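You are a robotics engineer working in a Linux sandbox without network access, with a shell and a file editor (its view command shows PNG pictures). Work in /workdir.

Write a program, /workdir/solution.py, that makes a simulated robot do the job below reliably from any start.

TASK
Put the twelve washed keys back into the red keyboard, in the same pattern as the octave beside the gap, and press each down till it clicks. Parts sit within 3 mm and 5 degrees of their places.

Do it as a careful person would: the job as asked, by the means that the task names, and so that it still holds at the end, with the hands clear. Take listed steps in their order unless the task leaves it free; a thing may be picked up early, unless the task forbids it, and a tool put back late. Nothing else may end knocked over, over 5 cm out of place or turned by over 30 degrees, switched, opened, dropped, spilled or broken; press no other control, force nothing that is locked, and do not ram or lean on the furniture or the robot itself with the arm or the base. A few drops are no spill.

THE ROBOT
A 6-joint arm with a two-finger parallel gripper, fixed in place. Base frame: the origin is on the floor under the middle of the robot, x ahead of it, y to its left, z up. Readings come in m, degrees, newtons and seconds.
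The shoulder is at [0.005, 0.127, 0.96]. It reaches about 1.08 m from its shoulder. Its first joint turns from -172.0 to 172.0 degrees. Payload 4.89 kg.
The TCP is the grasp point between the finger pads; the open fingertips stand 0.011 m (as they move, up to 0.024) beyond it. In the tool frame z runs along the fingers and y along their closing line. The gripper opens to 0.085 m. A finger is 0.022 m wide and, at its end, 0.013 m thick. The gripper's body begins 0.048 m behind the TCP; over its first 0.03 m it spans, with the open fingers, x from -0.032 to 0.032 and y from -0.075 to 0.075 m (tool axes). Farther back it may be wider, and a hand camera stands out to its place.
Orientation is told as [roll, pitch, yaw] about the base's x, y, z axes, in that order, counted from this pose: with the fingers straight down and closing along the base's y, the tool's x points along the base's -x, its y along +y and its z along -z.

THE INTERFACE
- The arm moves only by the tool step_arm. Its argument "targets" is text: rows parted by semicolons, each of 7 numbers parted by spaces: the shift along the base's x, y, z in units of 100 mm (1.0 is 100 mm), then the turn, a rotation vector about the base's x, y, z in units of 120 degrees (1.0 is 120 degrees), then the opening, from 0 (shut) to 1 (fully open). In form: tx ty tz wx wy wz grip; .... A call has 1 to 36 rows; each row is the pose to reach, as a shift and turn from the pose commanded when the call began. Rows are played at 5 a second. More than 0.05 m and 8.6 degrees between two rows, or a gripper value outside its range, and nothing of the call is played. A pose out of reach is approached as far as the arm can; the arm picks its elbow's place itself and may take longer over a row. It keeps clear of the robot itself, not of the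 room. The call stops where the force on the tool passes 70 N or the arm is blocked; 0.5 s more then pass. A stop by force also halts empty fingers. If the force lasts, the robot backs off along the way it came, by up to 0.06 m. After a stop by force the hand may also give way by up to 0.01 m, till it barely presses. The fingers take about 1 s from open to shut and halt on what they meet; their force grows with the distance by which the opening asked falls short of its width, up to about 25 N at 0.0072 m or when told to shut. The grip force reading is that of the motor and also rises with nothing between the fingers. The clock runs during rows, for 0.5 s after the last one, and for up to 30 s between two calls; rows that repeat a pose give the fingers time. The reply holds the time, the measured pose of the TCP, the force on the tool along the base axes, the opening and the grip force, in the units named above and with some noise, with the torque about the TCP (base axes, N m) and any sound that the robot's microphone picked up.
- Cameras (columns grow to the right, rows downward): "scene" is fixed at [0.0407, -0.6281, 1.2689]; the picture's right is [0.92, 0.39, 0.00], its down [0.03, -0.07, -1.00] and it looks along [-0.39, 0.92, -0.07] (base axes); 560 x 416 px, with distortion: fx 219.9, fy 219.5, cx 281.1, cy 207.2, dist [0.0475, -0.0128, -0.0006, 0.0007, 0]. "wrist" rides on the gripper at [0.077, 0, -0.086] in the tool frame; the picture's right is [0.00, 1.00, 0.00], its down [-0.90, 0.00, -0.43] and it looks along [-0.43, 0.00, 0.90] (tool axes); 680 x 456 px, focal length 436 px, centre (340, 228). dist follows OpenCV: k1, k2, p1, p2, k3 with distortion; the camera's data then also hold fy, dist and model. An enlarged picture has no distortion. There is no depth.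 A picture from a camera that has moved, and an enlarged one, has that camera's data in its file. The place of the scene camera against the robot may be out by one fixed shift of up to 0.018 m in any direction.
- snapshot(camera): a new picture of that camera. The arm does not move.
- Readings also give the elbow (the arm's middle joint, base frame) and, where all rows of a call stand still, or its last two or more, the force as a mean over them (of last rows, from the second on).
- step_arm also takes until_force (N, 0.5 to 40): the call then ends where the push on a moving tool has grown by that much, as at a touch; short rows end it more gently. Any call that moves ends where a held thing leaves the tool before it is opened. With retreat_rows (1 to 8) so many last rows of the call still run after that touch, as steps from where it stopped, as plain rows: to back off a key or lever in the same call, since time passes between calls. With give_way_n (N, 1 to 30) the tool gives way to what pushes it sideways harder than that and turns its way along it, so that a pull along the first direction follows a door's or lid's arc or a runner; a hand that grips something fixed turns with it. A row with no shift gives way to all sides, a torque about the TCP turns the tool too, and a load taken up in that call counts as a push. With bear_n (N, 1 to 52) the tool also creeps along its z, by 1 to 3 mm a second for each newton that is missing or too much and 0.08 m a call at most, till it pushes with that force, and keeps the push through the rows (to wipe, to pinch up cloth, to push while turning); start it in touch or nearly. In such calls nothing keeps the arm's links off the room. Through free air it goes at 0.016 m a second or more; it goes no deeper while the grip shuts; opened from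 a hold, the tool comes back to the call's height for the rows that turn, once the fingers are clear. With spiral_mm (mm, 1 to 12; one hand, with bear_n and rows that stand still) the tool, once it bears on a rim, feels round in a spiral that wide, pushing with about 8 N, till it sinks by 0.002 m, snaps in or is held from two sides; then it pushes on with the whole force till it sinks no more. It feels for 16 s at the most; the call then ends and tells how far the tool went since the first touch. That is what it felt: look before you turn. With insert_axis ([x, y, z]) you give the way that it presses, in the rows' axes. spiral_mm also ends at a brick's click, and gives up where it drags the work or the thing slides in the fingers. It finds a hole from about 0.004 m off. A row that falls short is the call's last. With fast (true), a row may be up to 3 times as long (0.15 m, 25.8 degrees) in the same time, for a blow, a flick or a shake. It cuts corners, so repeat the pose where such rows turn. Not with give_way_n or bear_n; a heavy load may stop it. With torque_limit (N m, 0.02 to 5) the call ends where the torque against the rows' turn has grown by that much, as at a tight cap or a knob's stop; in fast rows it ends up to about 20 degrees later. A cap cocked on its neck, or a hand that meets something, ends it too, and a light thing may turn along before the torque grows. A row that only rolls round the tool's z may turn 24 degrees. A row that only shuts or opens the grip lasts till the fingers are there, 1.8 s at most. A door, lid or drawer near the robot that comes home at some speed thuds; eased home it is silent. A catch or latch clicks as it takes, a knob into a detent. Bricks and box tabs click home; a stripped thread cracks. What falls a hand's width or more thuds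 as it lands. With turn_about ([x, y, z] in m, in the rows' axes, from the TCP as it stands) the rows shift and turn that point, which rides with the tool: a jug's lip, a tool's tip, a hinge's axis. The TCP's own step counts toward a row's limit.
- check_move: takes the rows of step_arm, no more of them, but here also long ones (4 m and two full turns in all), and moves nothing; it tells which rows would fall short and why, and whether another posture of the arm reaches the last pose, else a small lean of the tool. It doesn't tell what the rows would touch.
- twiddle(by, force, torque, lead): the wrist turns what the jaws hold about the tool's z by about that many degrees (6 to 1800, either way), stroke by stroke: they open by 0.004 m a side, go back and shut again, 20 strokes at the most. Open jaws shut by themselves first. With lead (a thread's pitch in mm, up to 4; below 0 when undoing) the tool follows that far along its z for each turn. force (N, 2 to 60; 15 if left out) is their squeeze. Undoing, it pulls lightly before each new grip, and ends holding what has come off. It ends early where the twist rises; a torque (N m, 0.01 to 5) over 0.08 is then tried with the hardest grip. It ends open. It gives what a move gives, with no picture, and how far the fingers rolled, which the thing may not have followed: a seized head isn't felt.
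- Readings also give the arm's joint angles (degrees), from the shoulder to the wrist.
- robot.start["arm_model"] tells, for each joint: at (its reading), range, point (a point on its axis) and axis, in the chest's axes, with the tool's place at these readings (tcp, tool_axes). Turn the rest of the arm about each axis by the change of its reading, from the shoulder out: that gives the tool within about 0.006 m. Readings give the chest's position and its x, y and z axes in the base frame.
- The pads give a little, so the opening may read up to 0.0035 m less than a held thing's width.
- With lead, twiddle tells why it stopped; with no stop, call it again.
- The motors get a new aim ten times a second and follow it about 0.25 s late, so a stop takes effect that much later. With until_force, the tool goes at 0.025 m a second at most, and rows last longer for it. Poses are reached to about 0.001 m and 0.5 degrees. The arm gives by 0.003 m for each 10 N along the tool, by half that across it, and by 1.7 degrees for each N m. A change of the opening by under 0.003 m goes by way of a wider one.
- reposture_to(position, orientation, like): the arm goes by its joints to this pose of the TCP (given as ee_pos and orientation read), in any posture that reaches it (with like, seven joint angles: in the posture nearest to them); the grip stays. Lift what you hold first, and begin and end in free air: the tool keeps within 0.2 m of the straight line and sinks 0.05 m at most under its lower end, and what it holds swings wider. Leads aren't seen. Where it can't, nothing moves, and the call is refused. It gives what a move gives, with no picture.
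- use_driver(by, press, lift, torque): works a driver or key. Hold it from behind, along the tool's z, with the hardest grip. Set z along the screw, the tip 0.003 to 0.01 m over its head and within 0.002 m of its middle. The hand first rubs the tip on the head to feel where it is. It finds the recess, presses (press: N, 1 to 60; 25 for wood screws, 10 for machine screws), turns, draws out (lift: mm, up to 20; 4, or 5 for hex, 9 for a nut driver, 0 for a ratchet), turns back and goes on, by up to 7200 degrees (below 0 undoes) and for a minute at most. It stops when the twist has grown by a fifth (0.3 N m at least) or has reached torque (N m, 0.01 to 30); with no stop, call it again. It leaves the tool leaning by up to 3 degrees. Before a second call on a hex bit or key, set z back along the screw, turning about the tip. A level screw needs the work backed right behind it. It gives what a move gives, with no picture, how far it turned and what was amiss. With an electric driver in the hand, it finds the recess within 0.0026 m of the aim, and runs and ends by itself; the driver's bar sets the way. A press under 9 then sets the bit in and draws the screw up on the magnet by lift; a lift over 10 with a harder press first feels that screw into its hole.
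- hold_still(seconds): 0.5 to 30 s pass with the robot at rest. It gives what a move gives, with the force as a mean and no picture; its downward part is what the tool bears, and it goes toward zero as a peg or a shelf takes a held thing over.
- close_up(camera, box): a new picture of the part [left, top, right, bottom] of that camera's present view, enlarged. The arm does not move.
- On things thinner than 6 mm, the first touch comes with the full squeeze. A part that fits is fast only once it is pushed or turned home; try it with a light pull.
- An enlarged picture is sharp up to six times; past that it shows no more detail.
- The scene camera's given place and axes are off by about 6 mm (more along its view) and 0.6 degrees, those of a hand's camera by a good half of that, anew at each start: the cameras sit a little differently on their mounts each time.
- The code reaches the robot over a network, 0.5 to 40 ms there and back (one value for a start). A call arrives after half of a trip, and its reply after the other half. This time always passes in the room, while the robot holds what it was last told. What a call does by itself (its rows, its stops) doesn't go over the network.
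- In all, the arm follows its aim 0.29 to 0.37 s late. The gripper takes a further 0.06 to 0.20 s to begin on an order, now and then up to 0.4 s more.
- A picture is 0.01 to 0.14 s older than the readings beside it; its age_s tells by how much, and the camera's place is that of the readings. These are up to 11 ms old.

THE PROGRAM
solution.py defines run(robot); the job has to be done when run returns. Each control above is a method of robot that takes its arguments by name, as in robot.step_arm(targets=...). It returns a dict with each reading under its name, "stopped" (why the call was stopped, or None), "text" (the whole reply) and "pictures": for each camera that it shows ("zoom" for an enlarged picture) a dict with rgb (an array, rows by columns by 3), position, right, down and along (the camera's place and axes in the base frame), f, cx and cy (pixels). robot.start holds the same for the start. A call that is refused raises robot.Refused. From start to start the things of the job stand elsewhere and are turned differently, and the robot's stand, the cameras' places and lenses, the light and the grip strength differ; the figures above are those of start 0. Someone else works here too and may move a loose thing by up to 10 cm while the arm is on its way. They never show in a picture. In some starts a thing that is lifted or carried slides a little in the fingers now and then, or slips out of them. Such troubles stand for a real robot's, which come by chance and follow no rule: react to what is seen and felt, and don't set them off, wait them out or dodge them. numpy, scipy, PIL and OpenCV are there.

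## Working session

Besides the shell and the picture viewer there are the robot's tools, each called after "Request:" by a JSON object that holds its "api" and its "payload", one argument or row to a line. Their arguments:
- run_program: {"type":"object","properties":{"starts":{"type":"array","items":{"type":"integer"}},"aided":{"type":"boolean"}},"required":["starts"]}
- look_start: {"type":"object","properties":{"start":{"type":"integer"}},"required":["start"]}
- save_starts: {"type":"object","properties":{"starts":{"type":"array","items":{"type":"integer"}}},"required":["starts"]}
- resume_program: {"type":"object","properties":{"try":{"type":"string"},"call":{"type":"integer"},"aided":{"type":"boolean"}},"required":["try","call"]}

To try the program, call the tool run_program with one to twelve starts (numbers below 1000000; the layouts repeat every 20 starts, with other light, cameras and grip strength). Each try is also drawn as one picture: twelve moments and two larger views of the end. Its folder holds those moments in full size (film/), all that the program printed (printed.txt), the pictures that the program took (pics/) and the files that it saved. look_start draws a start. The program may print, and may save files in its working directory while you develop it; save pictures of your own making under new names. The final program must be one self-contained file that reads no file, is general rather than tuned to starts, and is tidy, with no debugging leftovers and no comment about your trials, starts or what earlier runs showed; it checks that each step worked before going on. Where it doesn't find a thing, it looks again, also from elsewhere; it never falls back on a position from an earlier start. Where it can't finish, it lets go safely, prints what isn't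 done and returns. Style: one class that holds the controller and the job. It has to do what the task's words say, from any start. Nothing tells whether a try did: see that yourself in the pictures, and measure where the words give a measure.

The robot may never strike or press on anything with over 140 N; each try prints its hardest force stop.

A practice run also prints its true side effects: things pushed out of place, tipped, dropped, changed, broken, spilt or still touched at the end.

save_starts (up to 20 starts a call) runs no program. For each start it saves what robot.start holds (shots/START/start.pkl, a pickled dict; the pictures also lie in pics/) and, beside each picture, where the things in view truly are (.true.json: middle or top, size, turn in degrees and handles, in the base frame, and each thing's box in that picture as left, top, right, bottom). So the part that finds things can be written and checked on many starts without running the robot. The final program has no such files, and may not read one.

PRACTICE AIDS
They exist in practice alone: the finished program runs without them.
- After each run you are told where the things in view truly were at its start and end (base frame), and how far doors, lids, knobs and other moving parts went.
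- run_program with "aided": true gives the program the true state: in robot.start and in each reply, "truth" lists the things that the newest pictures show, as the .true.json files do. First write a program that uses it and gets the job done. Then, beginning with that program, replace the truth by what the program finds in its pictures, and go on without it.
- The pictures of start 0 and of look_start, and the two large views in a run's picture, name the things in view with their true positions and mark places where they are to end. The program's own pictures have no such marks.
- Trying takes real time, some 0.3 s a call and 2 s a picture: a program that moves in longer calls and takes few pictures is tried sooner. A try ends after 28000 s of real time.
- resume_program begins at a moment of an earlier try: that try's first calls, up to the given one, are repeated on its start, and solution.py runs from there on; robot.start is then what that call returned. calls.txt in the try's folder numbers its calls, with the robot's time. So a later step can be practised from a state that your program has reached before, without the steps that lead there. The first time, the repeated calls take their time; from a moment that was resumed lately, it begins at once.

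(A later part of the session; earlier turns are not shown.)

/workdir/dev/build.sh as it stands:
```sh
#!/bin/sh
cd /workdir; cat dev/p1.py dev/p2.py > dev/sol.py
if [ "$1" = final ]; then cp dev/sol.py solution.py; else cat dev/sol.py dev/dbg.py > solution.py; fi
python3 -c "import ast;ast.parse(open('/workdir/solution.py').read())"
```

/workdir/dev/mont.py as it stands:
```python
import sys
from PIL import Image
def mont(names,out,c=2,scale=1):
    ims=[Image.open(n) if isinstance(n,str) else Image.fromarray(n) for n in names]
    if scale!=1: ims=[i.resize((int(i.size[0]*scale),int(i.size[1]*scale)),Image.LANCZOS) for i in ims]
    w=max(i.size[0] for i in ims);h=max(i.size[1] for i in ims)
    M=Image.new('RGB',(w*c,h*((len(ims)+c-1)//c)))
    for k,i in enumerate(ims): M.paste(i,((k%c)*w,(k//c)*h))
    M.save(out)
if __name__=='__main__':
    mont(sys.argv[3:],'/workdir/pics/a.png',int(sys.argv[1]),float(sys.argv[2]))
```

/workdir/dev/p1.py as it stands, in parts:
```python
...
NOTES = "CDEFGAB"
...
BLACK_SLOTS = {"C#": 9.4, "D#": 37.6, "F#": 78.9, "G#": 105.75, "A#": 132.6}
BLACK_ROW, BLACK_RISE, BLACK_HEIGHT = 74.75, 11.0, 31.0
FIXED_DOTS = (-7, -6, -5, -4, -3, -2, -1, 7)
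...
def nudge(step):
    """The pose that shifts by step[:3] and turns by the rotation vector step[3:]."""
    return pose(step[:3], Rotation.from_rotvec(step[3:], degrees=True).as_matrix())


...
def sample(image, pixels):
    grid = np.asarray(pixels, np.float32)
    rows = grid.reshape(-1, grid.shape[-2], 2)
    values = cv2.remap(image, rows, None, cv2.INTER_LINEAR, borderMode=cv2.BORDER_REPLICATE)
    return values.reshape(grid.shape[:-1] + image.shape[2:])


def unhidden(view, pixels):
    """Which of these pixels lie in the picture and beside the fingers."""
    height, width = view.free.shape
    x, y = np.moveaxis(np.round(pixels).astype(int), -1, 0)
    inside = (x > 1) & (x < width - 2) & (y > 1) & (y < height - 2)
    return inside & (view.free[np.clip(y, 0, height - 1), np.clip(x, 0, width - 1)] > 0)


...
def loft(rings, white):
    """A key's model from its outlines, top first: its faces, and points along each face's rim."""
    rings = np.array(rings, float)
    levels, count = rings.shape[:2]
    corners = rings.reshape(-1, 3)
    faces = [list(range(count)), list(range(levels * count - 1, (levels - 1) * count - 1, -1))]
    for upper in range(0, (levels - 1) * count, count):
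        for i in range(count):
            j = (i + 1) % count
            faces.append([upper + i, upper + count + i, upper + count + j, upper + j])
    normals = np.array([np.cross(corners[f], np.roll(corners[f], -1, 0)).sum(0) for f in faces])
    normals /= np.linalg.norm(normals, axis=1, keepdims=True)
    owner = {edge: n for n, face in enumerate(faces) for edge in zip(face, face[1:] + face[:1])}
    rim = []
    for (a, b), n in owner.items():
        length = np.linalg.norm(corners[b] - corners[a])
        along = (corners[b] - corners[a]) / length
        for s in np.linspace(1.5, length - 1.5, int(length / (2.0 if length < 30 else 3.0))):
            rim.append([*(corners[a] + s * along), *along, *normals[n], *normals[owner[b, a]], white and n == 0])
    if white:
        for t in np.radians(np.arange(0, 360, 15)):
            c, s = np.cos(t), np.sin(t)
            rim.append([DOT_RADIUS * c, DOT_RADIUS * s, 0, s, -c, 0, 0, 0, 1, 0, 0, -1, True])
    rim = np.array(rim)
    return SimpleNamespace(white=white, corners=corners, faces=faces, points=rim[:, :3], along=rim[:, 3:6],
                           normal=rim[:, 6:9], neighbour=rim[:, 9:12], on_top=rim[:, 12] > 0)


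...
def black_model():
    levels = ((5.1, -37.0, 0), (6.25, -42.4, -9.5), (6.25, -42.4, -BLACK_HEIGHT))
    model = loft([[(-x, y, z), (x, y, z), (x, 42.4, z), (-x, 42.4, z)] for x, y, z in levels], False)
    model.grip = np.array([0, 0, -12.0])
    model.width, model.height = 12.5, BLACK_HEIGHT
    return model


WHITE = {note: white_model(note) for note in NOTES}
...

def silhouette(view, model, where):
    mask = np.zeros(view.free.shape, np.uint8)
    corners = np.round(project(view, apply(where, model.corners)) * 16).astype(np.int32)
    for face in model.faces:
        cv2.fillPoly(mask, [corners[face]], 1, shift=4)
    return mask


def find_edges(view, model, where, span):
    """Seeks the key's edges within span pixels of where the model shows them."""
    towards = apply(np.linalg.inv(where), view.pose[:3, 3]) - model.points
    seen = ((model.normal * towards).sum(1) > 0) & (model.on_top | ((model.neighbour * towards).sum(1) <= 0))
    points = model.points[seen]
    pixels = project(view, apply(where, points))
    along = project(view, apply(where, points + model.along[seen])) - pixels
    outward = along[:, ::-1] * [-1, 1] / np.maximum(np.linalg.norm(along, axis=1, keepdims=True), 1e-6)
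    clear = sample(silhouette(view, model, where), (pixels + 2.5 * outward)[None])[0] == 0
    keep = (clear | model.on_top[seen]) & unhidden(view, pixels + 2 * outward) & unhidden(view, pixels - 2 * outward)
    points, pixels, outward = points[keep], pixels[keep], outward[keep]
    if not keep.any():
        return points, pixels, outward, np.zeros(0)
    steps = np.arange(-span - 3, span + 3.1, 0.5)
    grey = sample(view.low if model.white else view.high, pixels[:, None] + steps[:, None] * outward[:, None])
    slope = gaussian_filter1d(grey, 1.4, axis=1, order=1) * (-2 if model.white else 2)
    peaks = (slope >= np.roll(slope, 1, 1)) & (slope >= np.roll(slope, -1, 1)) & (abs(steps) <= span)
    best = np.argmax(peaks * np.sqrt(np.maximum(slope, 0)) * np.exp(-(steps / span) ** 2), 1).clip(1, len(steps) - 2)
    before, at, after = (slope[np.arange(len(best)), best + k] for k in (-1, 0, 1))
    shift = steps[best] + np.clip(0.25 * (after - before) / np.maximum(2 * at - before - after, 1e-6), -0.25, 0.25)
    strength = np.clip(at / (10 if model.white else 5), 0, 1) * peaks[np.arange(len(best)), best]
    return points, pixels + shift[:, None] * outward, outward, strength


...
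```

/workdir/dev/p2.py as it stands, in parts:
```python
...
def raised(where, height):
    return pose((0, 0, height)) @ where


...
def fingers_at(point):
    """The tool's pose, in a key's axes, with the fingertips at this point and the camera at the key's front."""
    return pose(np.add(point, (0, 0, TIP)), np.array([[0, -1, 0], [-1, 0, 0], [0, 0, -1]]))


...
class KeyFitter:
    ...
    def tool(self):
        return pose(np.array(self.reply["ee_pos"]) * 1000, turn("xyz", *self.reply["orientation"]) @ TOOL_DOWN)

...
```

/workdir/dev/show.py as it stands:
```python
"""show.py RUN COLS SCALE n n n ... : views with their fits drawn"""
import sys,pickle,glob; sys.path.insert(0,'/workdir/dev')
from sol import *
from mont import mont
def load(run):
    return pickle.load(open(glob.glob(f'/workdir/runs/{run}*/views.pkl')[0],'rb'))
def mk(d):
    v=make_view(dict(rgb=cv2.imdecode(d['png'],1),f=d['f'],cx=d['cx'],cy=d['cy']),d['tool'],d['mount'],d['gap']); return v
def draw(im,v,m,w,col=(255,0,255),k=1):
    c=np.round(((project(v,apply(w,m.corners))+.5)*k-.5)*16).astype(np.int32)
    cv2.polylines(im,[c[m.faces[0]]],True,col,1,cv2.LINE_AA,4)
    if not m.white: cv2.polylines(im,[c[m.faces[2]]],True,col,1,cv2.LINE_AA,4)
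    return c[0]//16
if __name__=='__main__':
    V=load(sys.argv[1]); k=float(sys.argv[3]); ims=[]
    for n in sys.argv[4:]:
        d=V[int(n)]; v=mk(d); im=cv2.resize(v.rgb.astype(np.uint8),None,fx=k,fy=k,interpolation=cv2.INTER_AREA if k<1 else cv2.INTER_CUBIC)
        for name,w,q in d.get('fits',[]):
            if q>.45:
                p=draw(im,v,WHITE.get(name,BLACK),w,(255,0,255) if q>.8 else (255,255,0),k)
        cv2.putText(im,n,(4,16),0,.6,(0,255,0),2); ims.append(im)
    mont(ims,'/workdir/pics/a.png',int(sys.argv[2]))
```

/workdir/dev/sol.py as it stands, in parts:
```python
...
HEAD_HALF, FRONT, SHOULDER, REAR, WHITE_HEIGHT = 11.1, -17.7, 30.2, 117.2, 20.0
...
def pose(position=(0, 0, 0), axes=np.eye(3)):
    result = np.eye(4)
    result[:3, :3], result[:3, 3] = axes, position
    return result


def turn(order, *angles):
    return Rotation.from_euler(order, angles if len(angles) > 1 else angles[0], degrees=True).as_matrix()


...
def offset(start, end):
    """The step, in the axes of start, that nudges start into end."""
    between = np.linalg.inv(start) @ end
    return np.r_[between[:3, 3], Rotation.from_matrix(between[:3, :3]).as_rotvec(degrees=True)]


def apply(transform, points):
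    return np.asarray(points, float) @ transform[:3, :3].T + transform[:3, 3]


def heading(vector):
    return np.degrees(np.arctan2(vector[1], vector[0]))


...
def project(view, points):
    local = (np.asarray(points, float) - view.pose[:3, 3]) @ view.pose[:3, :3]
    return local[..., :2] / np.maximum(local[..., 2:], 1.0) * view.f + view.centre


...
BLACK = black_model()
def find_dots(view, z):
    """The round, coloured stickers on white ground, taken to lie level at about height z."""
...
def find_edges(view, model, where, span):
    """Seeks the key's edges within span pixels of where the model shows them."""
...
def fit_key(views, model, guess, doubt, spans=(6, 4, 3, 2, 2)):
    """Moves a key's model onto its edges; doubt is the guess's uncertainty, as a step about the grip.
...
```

View /workdir/pics/a.png

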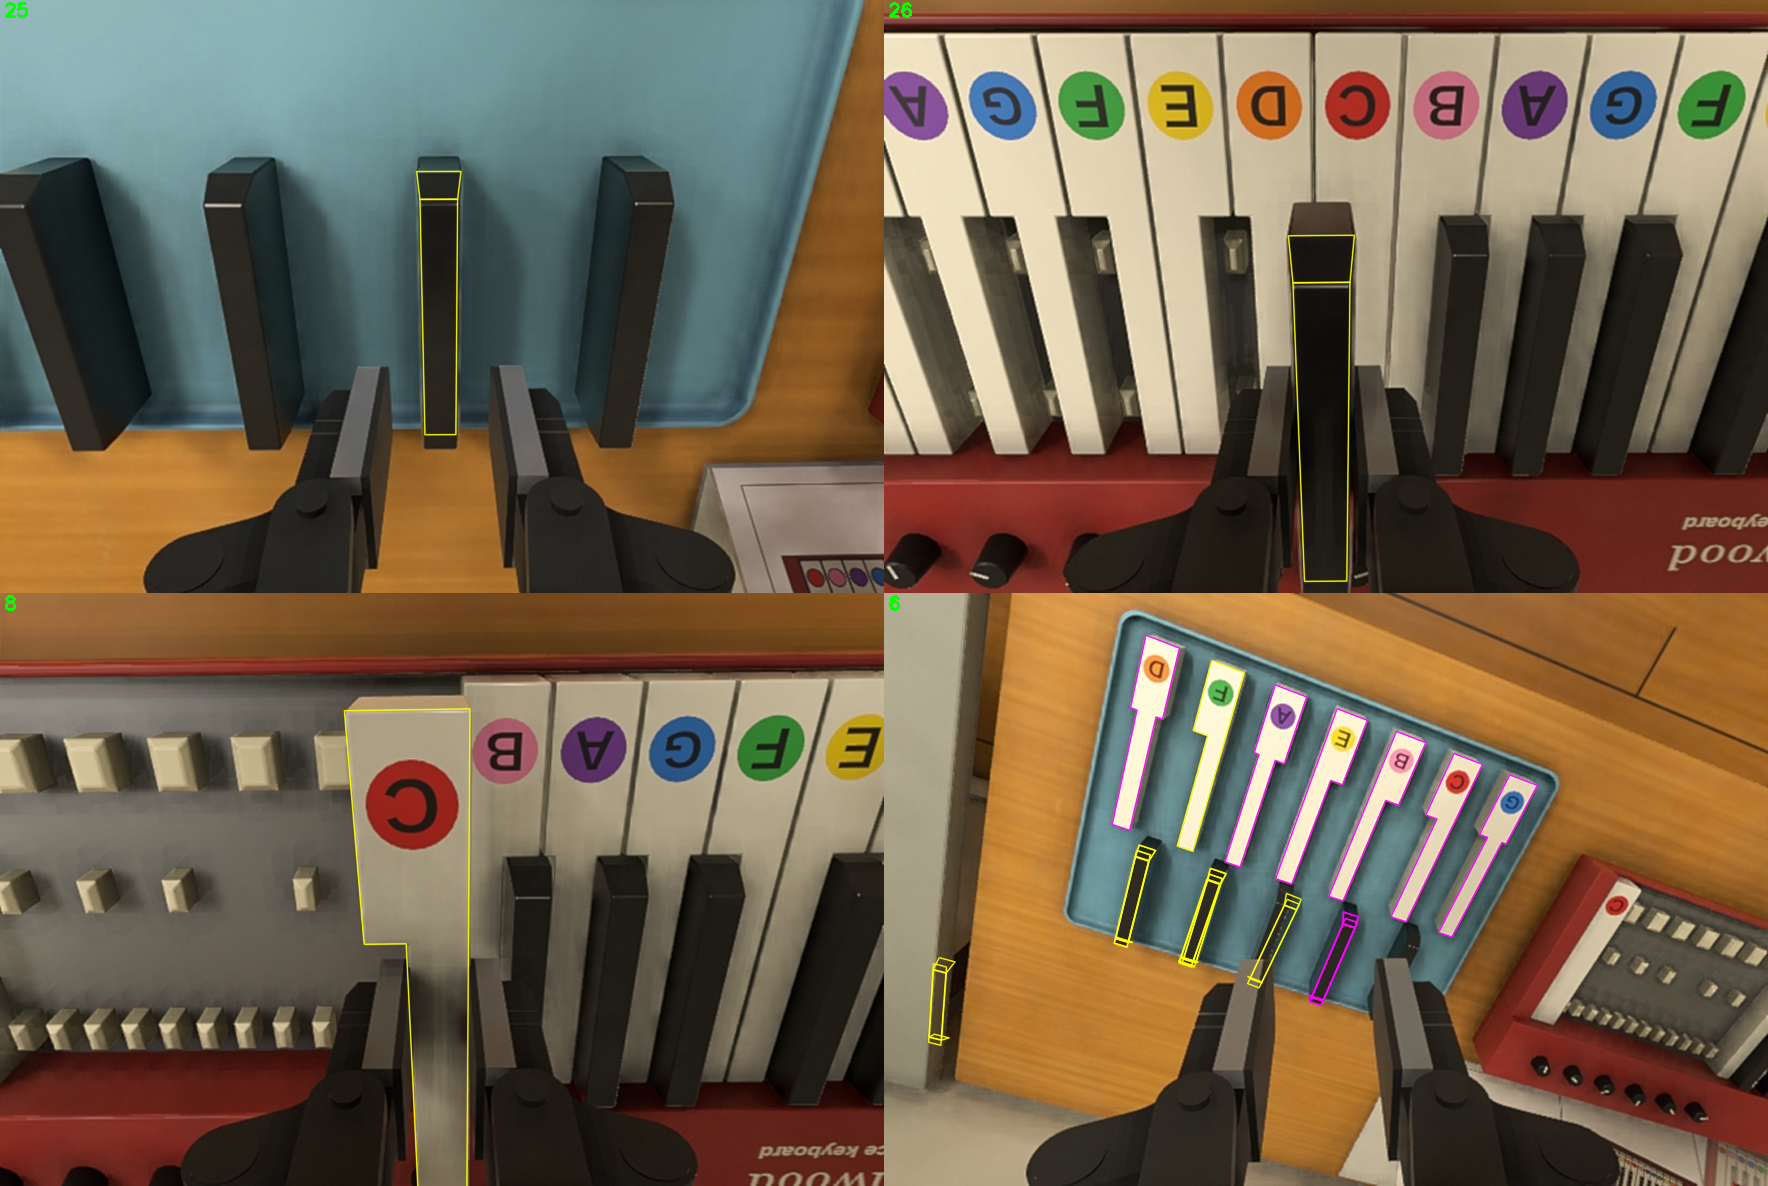

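```bash
cd /workdir; cat > dev/t7.py <<'E'
from show import *
np.set_printoptions(precision=2,suppress=True,linewidth=170)
V=load('013'); v=mk(V[25]); ims=[]
w0=V[25]['fits'][0][1]; print(w0[:3,3],V[25]['fits'][0][2])
def resid(v,m,w):
    pts,found,out,st=find_edges(v,m,w,3)
    r=((found-project(v,apply(w,pts)))*out).sum(1); d=np.linalg.norm(apply(w,pts)-v.pose[:3,3],axis=1)
    G={}
    for p,x,s,dd in zip(pts,r,st,d):
        if s>.5: G.setdefault((round(np.sign(p[0])*(abs(p[0])>5.05)),round(p[1]/25),round(p[2]/5)*5),[]).append(x)
    print('  ',{k:round(float(np.median(g)),2) for k,g in sorted(G.items()) if len(g)>1})
for k in (-1,0,1,2):
    g=pose([326.9+38.89*k,602.3-38.89*k,755.2],turn('z',-45))
    w,q=fit_key([v],BLACK,g,(3,3,.01,.01,.01,3),(8,5,3,2,2)); print(w[:3,3],heading(w[:,0]),q); resid(v,BLACK,w)
    if k in(0,2):
        im=cv2.resize(v.rgb.astype(np.uint8),None,fx=4,fy=4,interpolation=cv2.INTER_CUBIC); im=(255*(im/255)**.6).astype(np.uint8)
        for p in project(v,apply(w,BLACK.corners)): cv2.circle(im,np.round((p+.5)*4-.5).astype(int),2,(255,0,255),-1)
        x=int(project(v,w[:3,3])[0]*4); ims.append(im[440:1420,max(0,x-200):x+250])
v=mk(V[26]); w=V[26]['tool']@V[26]['held'][1]
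im=cv2.resize(v.rgb.astype(np.uint8),None,fx=4,fy=4,interpolation=cv2.INTER_CUBIC); im=(255*(im/255)**.6).astype(np.uint8)
for p in project(v,apply(w,BLACK.corners)): cv2.circle(im,np.round((p+.5)*4-.5).astype(int),2,(255,0,255),-1)
ims.append(im[560:1540,1140:1590]); print(offset(np.linalg.inv(fingers_at(BLACK.grip)),V[26]['held'][1]))
mont(ims,'/workdir/pics/a.png',3)
E
cd dev; python3 t7.py; grep -A8 "fit(C#)" ../runs/013_start7/log.txt | cut -c1-200
```

```text
[328.12 603.88 745.29] 0.7578947368421053
[287.92 641.35 755.2 ] -44.535341309872734 0.7926829268292683
   {(-1, -2, -25): 0.04, (-1, -2, -20): 0.05, (-1, -2, -15): 0.16, (-1, -2, -10): -0.25, (-1, -2, -5): -0.04, (-1, -1, 0): -0.19, (-1, 0, 0): -0.69, (-1, 1, 0): -1.12, (0, -2, -30): -0.01, (1, -2, -30): -1.4, (1, -1, -30): -0.97, (1, 0, -30): -0.54, (1, 1, -30): -0.15, (1, 2, -30): 0.06, (1, 2, -25): 0.02, (1, 2, -15): -0.09}
[327.07 602.16 755.2 ] -45.33853153441251 0.5157894736842106
   {(-1, -2, -25): 0.1, (-1, -2, -20): 0.16, (-1, -2, -15): 0.06, (-1, -2, -10): -0.42, (-1, -1, -10): -0.84, (-1, 0, -10): -0.31, (-1, 1, -10): 0.04, (-1, 2, -10): 0.3, (-1, 2, -5): 1.41, (0, -2, -30): -0.07, (0, 2, 0): -0.75, (1, -2, -25): -0.82, (1, -2, -20): -0.98, (1, -2, -15): -1.08, (1, -2, -10): -1.39, (1, -1, -10): -3.02, (1, 0, -10): -3.11}
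[365.66 563.89 755.2 ] -45.25072508480996 0.8433734939759037
   {(-1, -2, -30): -1.35, (-1, -1, -30): -0.89, (-1, 0, -30): -0.51, (-1, 1, -30): -0.11, (-1, 2, -30): 0.04, (-1, 2, -25): -0.08, (-1, 2, -20): -0.09, (-1, 2, -15): 0.14, (0, -2, -30): 0.04, (1, -2, -25): 0.02, (1, -2, -20): 0.09, (1, -2, -15): -0.06, (1, -2, -10): -0.04, (1, -2, -5): 0.05, (1, -1, 0): -0.12, (1, 0, 0): -0.59, (1, 1, 0): -1.0}
[404.84 524.77 755.2 ] -44.951749487692595 0.6829268292682927
   {(-1, -2, -30): -0.09, (-1, -1, -30): -0.05, (-1, 0, -30): 0.01, (-1, 1, -30): 0.06, (-1, 2, -30): 0.08, (-1, 2, -25): -0.12, (-1, 2, -20): -0.39, (-1, 2, -15): -0.26, (-1, 2, -10): -0.03, (-1, 2, -5): 0.02, (0, -2, -30): 0.12, (0, 2, 0): -1.06, (1, -2, -25): -0.42, (1, -2, -20): -0.31, (1, -2, -15): -0.41, (1, -1, 0): -2.15, (1, 0, 0): -2.13, (1, 1, 0): -2.18, (1, 2, 0): -2.22}
[0.   0.07 0.69 0.   0.   0.  ]
 t219 fit(C#) -> RAISED Setback('the key would not go into its slot')
  t219 pick(blk) held-off [0.  0.1 0.7 0.  0.  0. ]
   t219 find_key(blk) -> blk[326.6 603.1 754.2][ -0.1   0.  -44.6]q0.98
   t219 travel([326.6 603.1 809.7][ 180.    -0.1 -134.6])
   t222 spot_keys(view21) -> [blk[366.2 564.1 753.5][ -0.1  -0.4 -44.9]q1.00, blk[287.8 642.2 753.5][ -0.    0.4 -45. ]q0.99]
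   t222 find_key(blk) -> blk[366.2 564.1 753.5][ -0.1  -0.4 -44.9]q1.00
   t222 travel([366.2 564.2 809.7][-179.6   -0.1 -134.9])
   t224 spot_keys(view22) -> [blk[404.9 525.  753.6][ -0.   -0.4 -44.9]q1.00, blk[326.6 603.  753.6][ -0.    0.4 -44.9]q0.96]
   t224 find_key(blk) -> blk[326.6 603.  753.6][ -0.    0.4 -44.9]q0.96
```

View /workdir/pics/a.png

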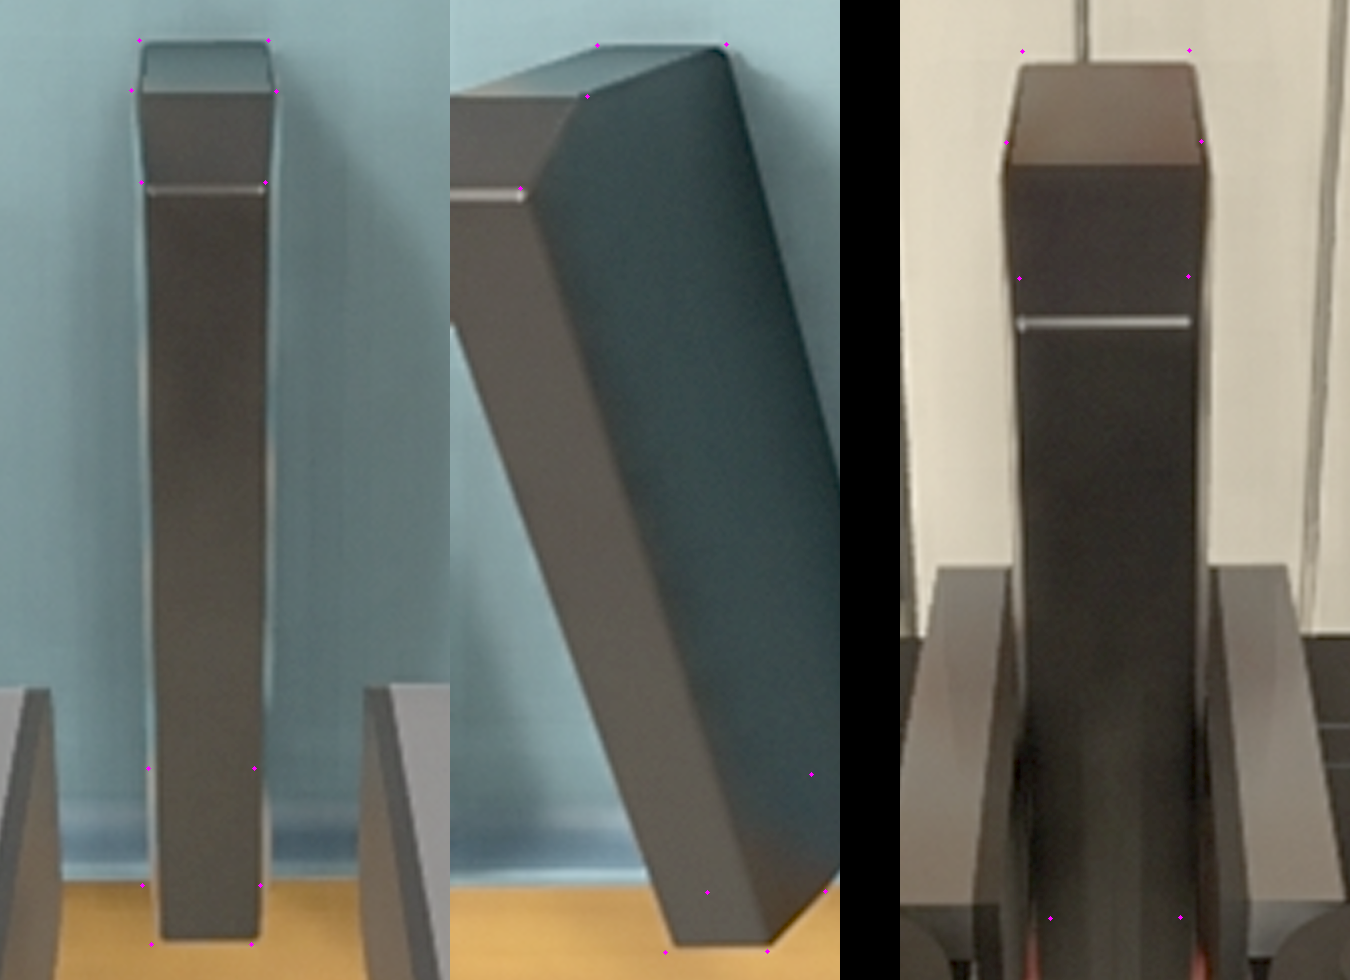

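```bash
cd /workdir/dev; cat > t8.py <<'E'
from show import *
np.set_printoptions(precision=2,suppress=True,linewidth=170)
V=load('013'); v=mk(V[25])
g=pose([327.07,602.16,755.2],turn('z',-45)); x0=int(project(v,g[:3,3])[0]*4)-200
def ray(p):
    p=(np.array(p,float)+.5)/4-.5; r=np.r_[(p-v.centre)/v.f,1]; return v.pose[:3,:3]@r
G=np.linalg.inv(g); c=apply(G,v.pose[:3,3])
for n,a,b in (('bot',(268,42),(272,47)),('knee',(274,93),(133,97)),('top',(265,190),(75,196)),('rear',(260,940),(318,944))):
    ra=G[:3,:3]@ray((a[0]+x0,a[1]+440)); rb=G[:3,:3]@ray((b[0],b[1]+440))
    t=np.linalg.lstsq(np.c_[ra,-rb],np.array([-110,0,0.]),rcond=None)[0]; print(n,c+ra*t[0],c+rb*t[1]-[110,0,0])
ims=[]
for n,box_ in ((26,(440,150,680,400)),(25,(0,100,240,360))):
    v=mk(V[n]); im=v.rgb.astype(np.uint8)[box_[1]:box_[3],box_[0]:box_[2]]; im=cv2.resize(im,None,fx=3.5,fy=3.5,interpolation=cv2.INTER_CUBIC); ims.append((255*np.clip(im/120,0,1)**.7).astype(np.uint8))
mont(ims,'/workdir/pics/a.png',2)
E
python3 t8.py
```

```text
bot [ -6.51 -42.34 -30.27] [ -6.51 -42.05 -30.21]
knee [ -6.31 -42.2   -9.29] [ -6.31 -42.06  -9.26]
top [ -5.32 -36.19  -0.41] [ -5.32 -35.94  -0.34]
rear [-5.73 41.9  -0.04] [-5.73 41.82 -0.11]
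```

View /workdir/pics/a.png

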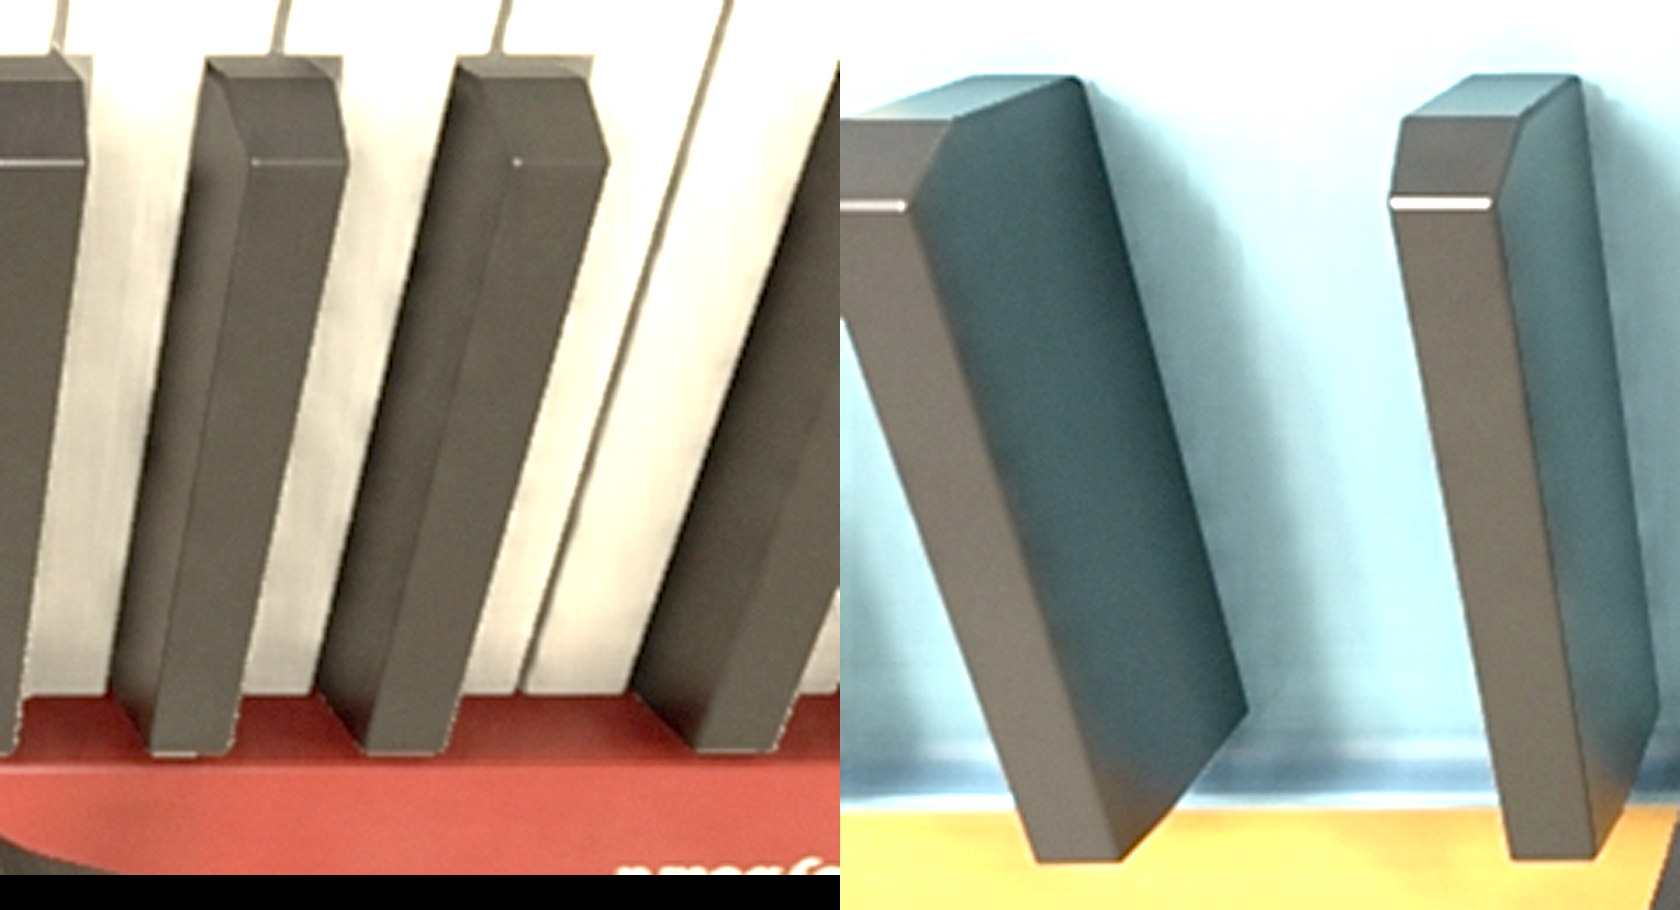

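```bash
cd /workdir/dev; python3 - <<'E'
p='p1.py'; s=open(p).read()
old=s[s.index('def silhouette'):s.index('    points, pixels, outward = points[keep]')]
new='''def silhouette(view, model, where, least_facing=0.0):
    """The mask of those faces of a key that face the camera by more than this cosine."""
    mask = np.zeros(view.free.shape, np.uint8)
    corners = np.round(project(view, apply(where, model.corners)) * 16).astype(np.int32)
    eye = apply(np.linalg.inv(where), view.pose[:3, 3])
    for face, normal in zip(model.faces, model.normals):
        towards = eye - model.corners[face].mean(0)
        if normal @ towards > least_facing * np.linalg.norm(towards):
            cv2.fillPoly(mask, [corners[face]], 1, shift=4)
    return mask


def find_edges(view, model, where, span):
    """Seeks the key's edges within span pixels of where the model shows them.

    A black key's faces mirror the light when they are seen at a grazing angle, so they count as outside it.
    """
    towards = apply(np.linalg.inv(where), view.pose[:3, 3]) - model.points
    towards /= np.linalg.norm(towards, axis=1, keepdims=True)
    own, beyond = (model.normal * towards).sum(1), (model.neighbour * towards).sum(1)
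    seen = (own > 0) & (model.on_top | (beyond <= 0)) if model.white else (own > 0.16) & (beyond < 0.33)
    points = model.points[seen]
    pixels = project(view, apply(where, points))
    along = project(view, apply(where, points + model.along[seen])) - pixels
    outward = along[:, ::-1] * [-1, 1] / np.maximum(np.linalg.norm(along, axis=1, keepdims=True), 1e-6)
    mask = silhouette(view, model, where, 0 if model.white else 0.33)
    clear = sample(mask, (pixels + 2.5 * outward)[None])[0] == 0
    keep = (clear | model.on_top[seen]) & unhidden(view, pixels + 2 * outward) & unhidden(view, pixels - 2 * outward)
'''
s=s.replace(old,new).replace("faces=faces, points=rim[:, :3], along=rim[:, 3:6],\n                           normal=rim[:, 6:9], neighbour=rim[:, 9:12], on_top=rim[:, 12] > 0)","faces=faces, normals=normals, points=rim[:, :3],\n                           along=rim[:, 3:6], normal=rim[:, 6:9], neighbour=rim[:, 9:12], on_top=rim[:, 12] > 0)")
open(p,'w').write(s)
E
./build.sh; cat > t9.py <<'E'
from show import *
np.set_printoptions(precision=2,suppress=True,linewidth=170)
V=load('013'); views=[mk(V[n]) for n in (21,22,23,25,18,16)]
def bm(p):
    ht,hk,hb,zk,yt,hl,H=p[:7]
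    m=loft([[(-x,y,z),(x,y,z),(x,hl,z),(-x,hl,z)] for x,y,z in ((ht,yt,0),(hk,-hl,zk),(hb,-hl,-H))],False); m.grip=np.array([0,0,-12.]); return m
p=np.r_[5,6.1,6.25,-9,-36,42.25,30.4,0,0,np.zeros(15)]
def kp(p,k): return pose([326.9+38.89*(k-1)+p[9+3*k],602.5-38.89*(k-1)+p[10+3*k],724.3+p[8]+p[6]],turn('z',-45+p[11+3*k]))
for it,span in enumerate((5,3,2,2)):
    m0=bm(p); obs=[]
    for v in views:
        for k in range(5):
            if unhidden(v,project(v,apply(kp(p,k),m0.points))).mean()<.5: continue
            pts,found,out,st=find_edges(v,m0,kp(p,k),span)
            idx=[]
            for q in pts:
                best=min(((np.linalg.norm(np.cross(q-m0.corners[a],m0.corners[b]-m0.corners[a]))/np.linalg.norm(m0.corners[b]-m0.corners[a]),a,b) for f in m0.faces for a,b in zip(f,f[1:]+f[:1])))
                a,b=best[1:]; idx.append((a,b,np.linalg.norm(q-m0.corners[a])/np.linalg.norm(m0.corners[b]-m0.corners[a])))
            obs.append((v,k,np.array(idx),found,out,st))
    def res(p):
        ht,hk,hb,zk,yt,hl,H=p[:7]; C=np.array([[(-x,y,z),(x,y,z),(x,hl,z),(-x,hl,z)] for x,y,z in ((ht,yt,0),(hk,-hl,zk),(hb,-hl,-H))]).reshape(-1,3); r=[]
        for v,k,idx,found,out,st in obs:
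            P=C[idx[:,0].astype(int)]*(1-idx[:,2:])+C[idx[:,1].astype(int)]*idx[:,2:]
            r.append((((found-project(v,apply(kp(p,k),P)))*out).sum(1))*st)
        return np.concatenate(r+[p[7:]*.01])
    f=least_squares(res,p,loss='cauchy',f_scale=.3); p=f.x; print(p[:9],len(f.fun),np.percentile(abs(f.fun),[50,90,97]))
print(p[9:].reshape(5,3))
E
python3 t9.py
```

```text
[  5.17   5.85   6.12  -8.46 -36.33  42.35  29.89  -0.     0.54] 1999 [0.25 0.91 1.89]
[  5.17   5.84   6.11  -8.44 -36.26  42.33  29.91   0.     0.52] 1981 [0.25 0.86 1.67]
[  5.17   5.83   6.1   -8.45 -36.27  42.34  29.92   0.     0.5 ] 1981 [0.23 0.8  1.42]
[  5.17   5.83   6.1   -8.45 -36.26  42.34  29.92  -0.     0.51] 1981 [0.23 0.8  1.41]
[[-0.3  -0.26  0.03]
 [-0.38 -0.06  0.06]
 [-0.44  0.17  0.16]
 [-0.44  0.29  0.12]
 [-0.7   0.26  0.14]]
```

```bash
cd /workdir/dev; python3 - <<'E'
p='p1.py'; s=open(p).read()
s=s.replace("74.75, 11.0, 31.0","74.75, 10.3, 30.3")
s=s.replace("((5.1, -37.0, 0), (6.25, -42.4, -9.5), (6.25, -42.4, -BLACK_HEIGHT))","((5.15, -36.3, 0), (5.85, -42.35, -8.6), (6.15, -42.35, -BLACK_HEIGHT))").replace("(x, 42.4, z), (-x, 42.4, z)","(x, 42.35, z), (-x, 42.35, z)")
open(p,'w').write(s)
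E
./build.sh; cat > t10.py <<'E'
from show import *
np.set_printoptions(precision=2,suppress=True,linewidth=170)
V=load('013')
for n in (21,22,23,24,25):
    v=mk(V[n]); g=V[n]['fits'][0][1].copy(); g[2,3]=754.6
    for dz in (.3,2):
        w,q=fit_key([v],BLACK,g,(3,3,dz,.1,.1,3),(12,8,5,3,2,2)); print(n,dz,w[:3,3],round(heading(w[:,0]),2),round(q,2),end=' | ')
    print()
for n in (26,27,28,29):
    v=mk(V[n]); nom=v.tool@np.linalg.inv(fingers_at(BLACK.grip))
    for g in ([0,0,9,0,0,0],[0,2,5,0,0,0],[0,-2,12,4,0,0]):
        w,q=fit_key([v],BLACK,nom@nudge(np.array(g,float)),(.3,4,4,5,.2,.3),(12,8,5,3,2,2)); print(offset(nom@pose(BLACK.grip),w@pose(BLACK.grip)),round(q,2),end=' | ')
    print()
for n,note in zip(range(8,21,2),NOTES):
    v=mk(V[n]); m=WHITE[note]; nom=v.tool@V[n]['held'][1]
    w,q=fit_key([v],m,nom,(.3,4,4,5,.2,.3),(12,8,5,3,2,2)); print(note,offset(nom@pose(m.grip),w@pose(m.grip)),round(q,2), 'pick z',V[n-1]['fits'][0][1][2,3].round(1),V[n-1]['fits'][0][2].round(2))
E
python3 t10.py
```

```text
21 0.3 [326.46 602.71 754.87] -44.89 0.99 | 21 2 [326.33 602.58 755.18] -44.89 0.97 | 
22 0.3 [365.22 563.66 754.86] -44.94 1.0 | 22 2 [365.2  563.64 754.98] -44.94 1.0 | 
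23 0.3 [326.51 602.43 754.92] -44.87 0.99 | 23 2 [326.46 602.39 755.1 ] -44.87 0.99 | 
24 0.3 [365.45 563.5  754.87] -44.93 0.99 | 24 2 [365.42 563.47 755.  ] -44.93 0.99 | 
25 0.3 [326.65 602.48 754.91] -44.84 1.0 | 25 2 [326.61 602.45 755.07] -44.84 1.0 | 
[-0.29 -1.99 10.66 -1.91 -0.02  0.11] 0.94 | [-0.29 -1.97 10.61 -1.92 -0.02  0.11] 0.94 | [-0.3  -2.25 10.87  0.09 -0.03  0.13] 0.9 | 
[-0.29 -1.98 10.69 -2.08 -0.02  0.11] 0.97 | [-0.29 -1.97 10.66 -2.09 -0.02  0.1 ] 0.95 | [-0.3  -2.24 10.82  0.07 -0.01  0.13] 0.9 | 
[-0.29 -1.97 10.63 -1.95 -0.02  0.11] 0.95 | [-0.28 -1.96 10.6  -1.96 -0.03  0.11] 0.92 | [-0.3  -2.22 10.77  0.07 -0.02  0.13] 0.87 | 
[-0.29 -1.97 10.71 -2.09 -0.03  0.1 ] 0.94 | [-0.29 -1.97 10.68 -2.14 -0.05  0.1 ] 0.95 | [-0.3  -2.23 10.79  0.07 -0.    0.13] 0.87 | 
C [ 0.05  0.39 -1.36 -0.21  0.08  0.41] 0.71 pick z 743.8 0.99
D [-0.23  0.14  0.63  0.23  0.08  0.06] 0.77 pick z 743.6 1.0
E [-0.06  0.22 -1.31 -0.67  0.03  0.01] 0.67 pick z 743.8 1.0
F [ 0.11  0.53 -1.34 -0.02 -0.04  0.16] 0.75 pick z 743.6 0.99
G [-0.08 -0.14  0.28  0.14  0.09  0.14] 0.71 pick z 743.7 0.99
A [-0.1   0.3  -0.78  0.08  0.05 -0.07] 0.7 pick z 743.6 1.0
B [-0.04  0.17 -0.44 -0.03 -0.    0.03] 0.64 pick z 743.5 0.98
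```

```bash
cd /workdir/dev; cat > t11.py <<'E'
from show import *
np.set_printoptions(precision=2,suppress=True,linewidth=170)
def over(v,m,w,box_=(280,120,400,456),k=3,span=3):
    im=cv2.resize(v.rgb.astype(np.uint8),None,fx=k,fy=k,interpolation=cv2.INTER_CUBIC); im=(255*(im/255)**.6).astype(np.uint8)
    pts,found,out,st=find_edges(v,m,w,span); P=project(v,apply(w,pts))
    for p,f,s in zip(P,found,st):
        cv2.circle(im,np.round((p+.5)*k-.5).astype(int),1,(255,0,255),-1)
        if s>.4: cv2.line(im,np.round((p+.5)*k-.5).astype(int),np.round((p+(f-p)*5+.5)*k-.5).astype(int),(0,255,0),1)
    return im[box_[1]*k:box_[3]*k,box_[0]*k:box_[2]*k]
if __name__=='__main__':
    V=load('013'); ims=[]
    v=mk(V[26]); nom=v.tool@np.linalg.inv(fingers_at(BLACK.grip))
    for g in ([0,0,9,0,0,0],[0,-2,12,4,0,0]):
        w,q=fit_key([v],BLACK,nom@nudge(np.array(g,float)),(.3,4,4,5,.2,.3),(12,8,5,3,2,2)); ims.append(over(v,BLACK,w))
    for n,note in ((8,'C'),(10,'D')):
        v=mk(V[n]); ims.append(over(v,WHITE[note],v.tool@V[n]['held'][1],(255,70,395,456)))
    mont(ims,'/workdir/pics/a.png',4)
E
python3 t11.py
```

```text
(no output)
```

View /workdir/pics/a.png

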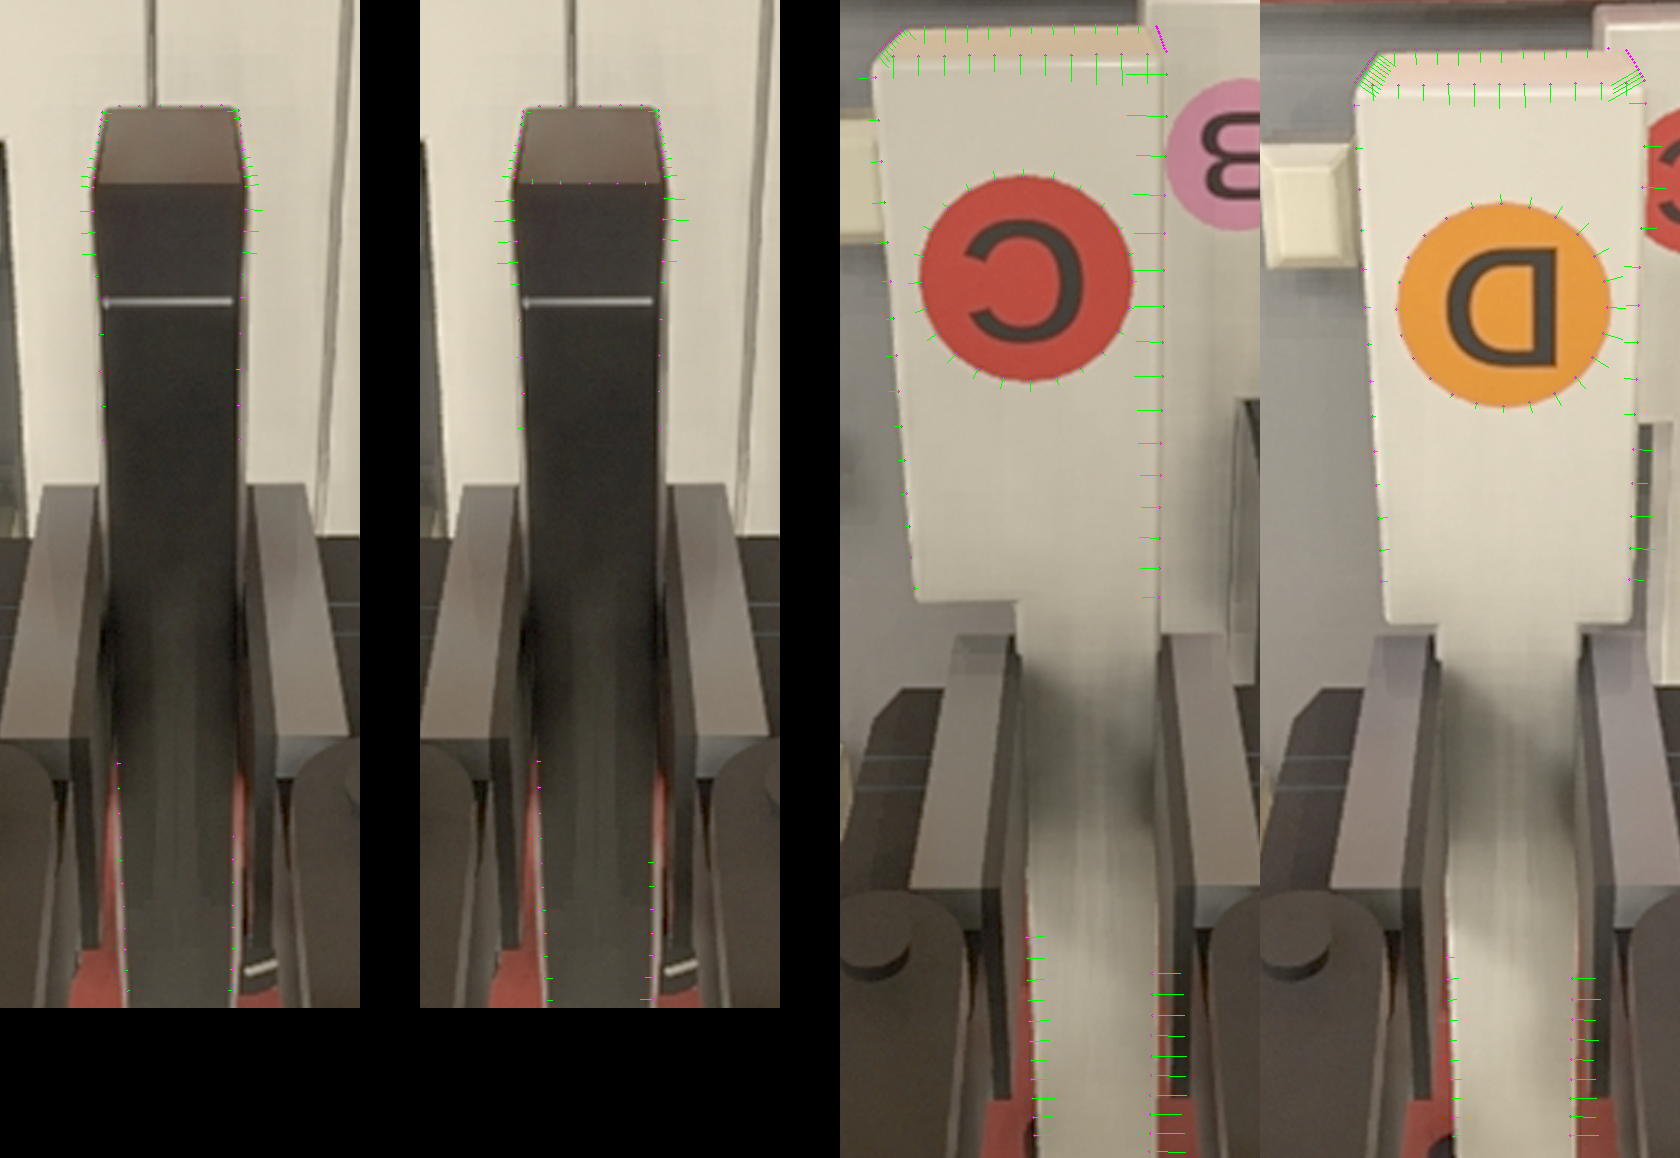

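```bash
cd /workdir/dev; cat > t12.py <<'E'
from show import *
np.set_printoptions(precision=2,suppress=True,linewidth=170)
V=load('013')
def groups(v,m,w,G):
    pts,found,out,st=find_edges(v,m,w,3)
    r=((found-project(v,apply(w,pts)))*out).sum(1); d=apply(np.linalg.inv(v.pose),apply(w,pts))[:,2]
    for p,x,s,dd in zip(pts,r,st,d):
        if s<.9: continue
        k='dot' if np.hypot(*p[:2])<9 else 'vert' if -19.9<p[2]<-.1 else ('front' if abs(p[1]-FRONT)<.01 else 'rear' if abs(p[1]-REAR)<.01 else 'shoulder' if abs(p[1]-SHOULDER)<.01 else 'head' if p[1]<SHOULDER else 'tail')+('' if p[2]>-1 else '_bot')
        G.setdefault(k,[]).append(x*dd/436.5)
for tag,ns in (('hover',range(7,20,2)),('hand',range(8,21,2))):
  G={}
  for n,note in zip(ns,NOTES):
    v=mk(V[n]); m=WHITE[note]
    if tag=='hover': g=V[n]['fits'][0][1].copy(); g[2,3]=744.5
    else: g=raised(v.tool@V[n]['held'][1],.8)
    w,q=fit_key([v],m,g,(3,3,.001,.001,.001,3),(5,3,2,2))
    if tag=='hand': print(note,offset(g@pose(m.grip),w@pose(m.grip)))
    dot=min(find_dots(v,w[2,3]),key=lambda d:np.linalg.norm(d.point-w[:3,3])); w[:3,3]=dot.point
    groups(v,m,w,G)
  print(tag,{k:(round(float(np.median(g)),2),round(float(np.std(g)),2),len(g)) for k,g in G.items()})
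E
python3 t12.py
```

```text
hover {'front': (-0.2, 0.07, 77), 'head': (0.07, 0.12, 214), 'shoulder': (-0.18, 0.05, 30), 'tail': (0.07, 0.11, 402), 'rear': (-0.44, 0.08, 42), 'vert': (-0.33, 0.14, 140), 'front_bot': (-0.22, 0.05, 77), 'dot': (-0.04, 0.06, 168)}
C [-0.24  0.1  -0.    0.    0.    0.33]
D [-0.23  0.11  0.    0.    0.    0.05]
E [-0.23 -0.1  -0.    0.    0.    0.08]
F [-0.17  0.25 -0.    0.    0.    0.02]
G [-0.12 -0.23 -0.    0.    0.    0.12]
A [-0.26  0.05 -0.    0.    0.   -0.18]
B [-0.15 -0.03 -0.    0.    0.    0.01]
hand {'front': (-0.23, 0.13, 67), 'head': (-0.01, 0.24, 202), 'tail': (0.07, 0.14, 139), 'front_bot': (-0.2, 0.08, 73), 'vert': (-0.32, 0.1, 65), 'dot': (-0.08, 0.06, 168)}
```

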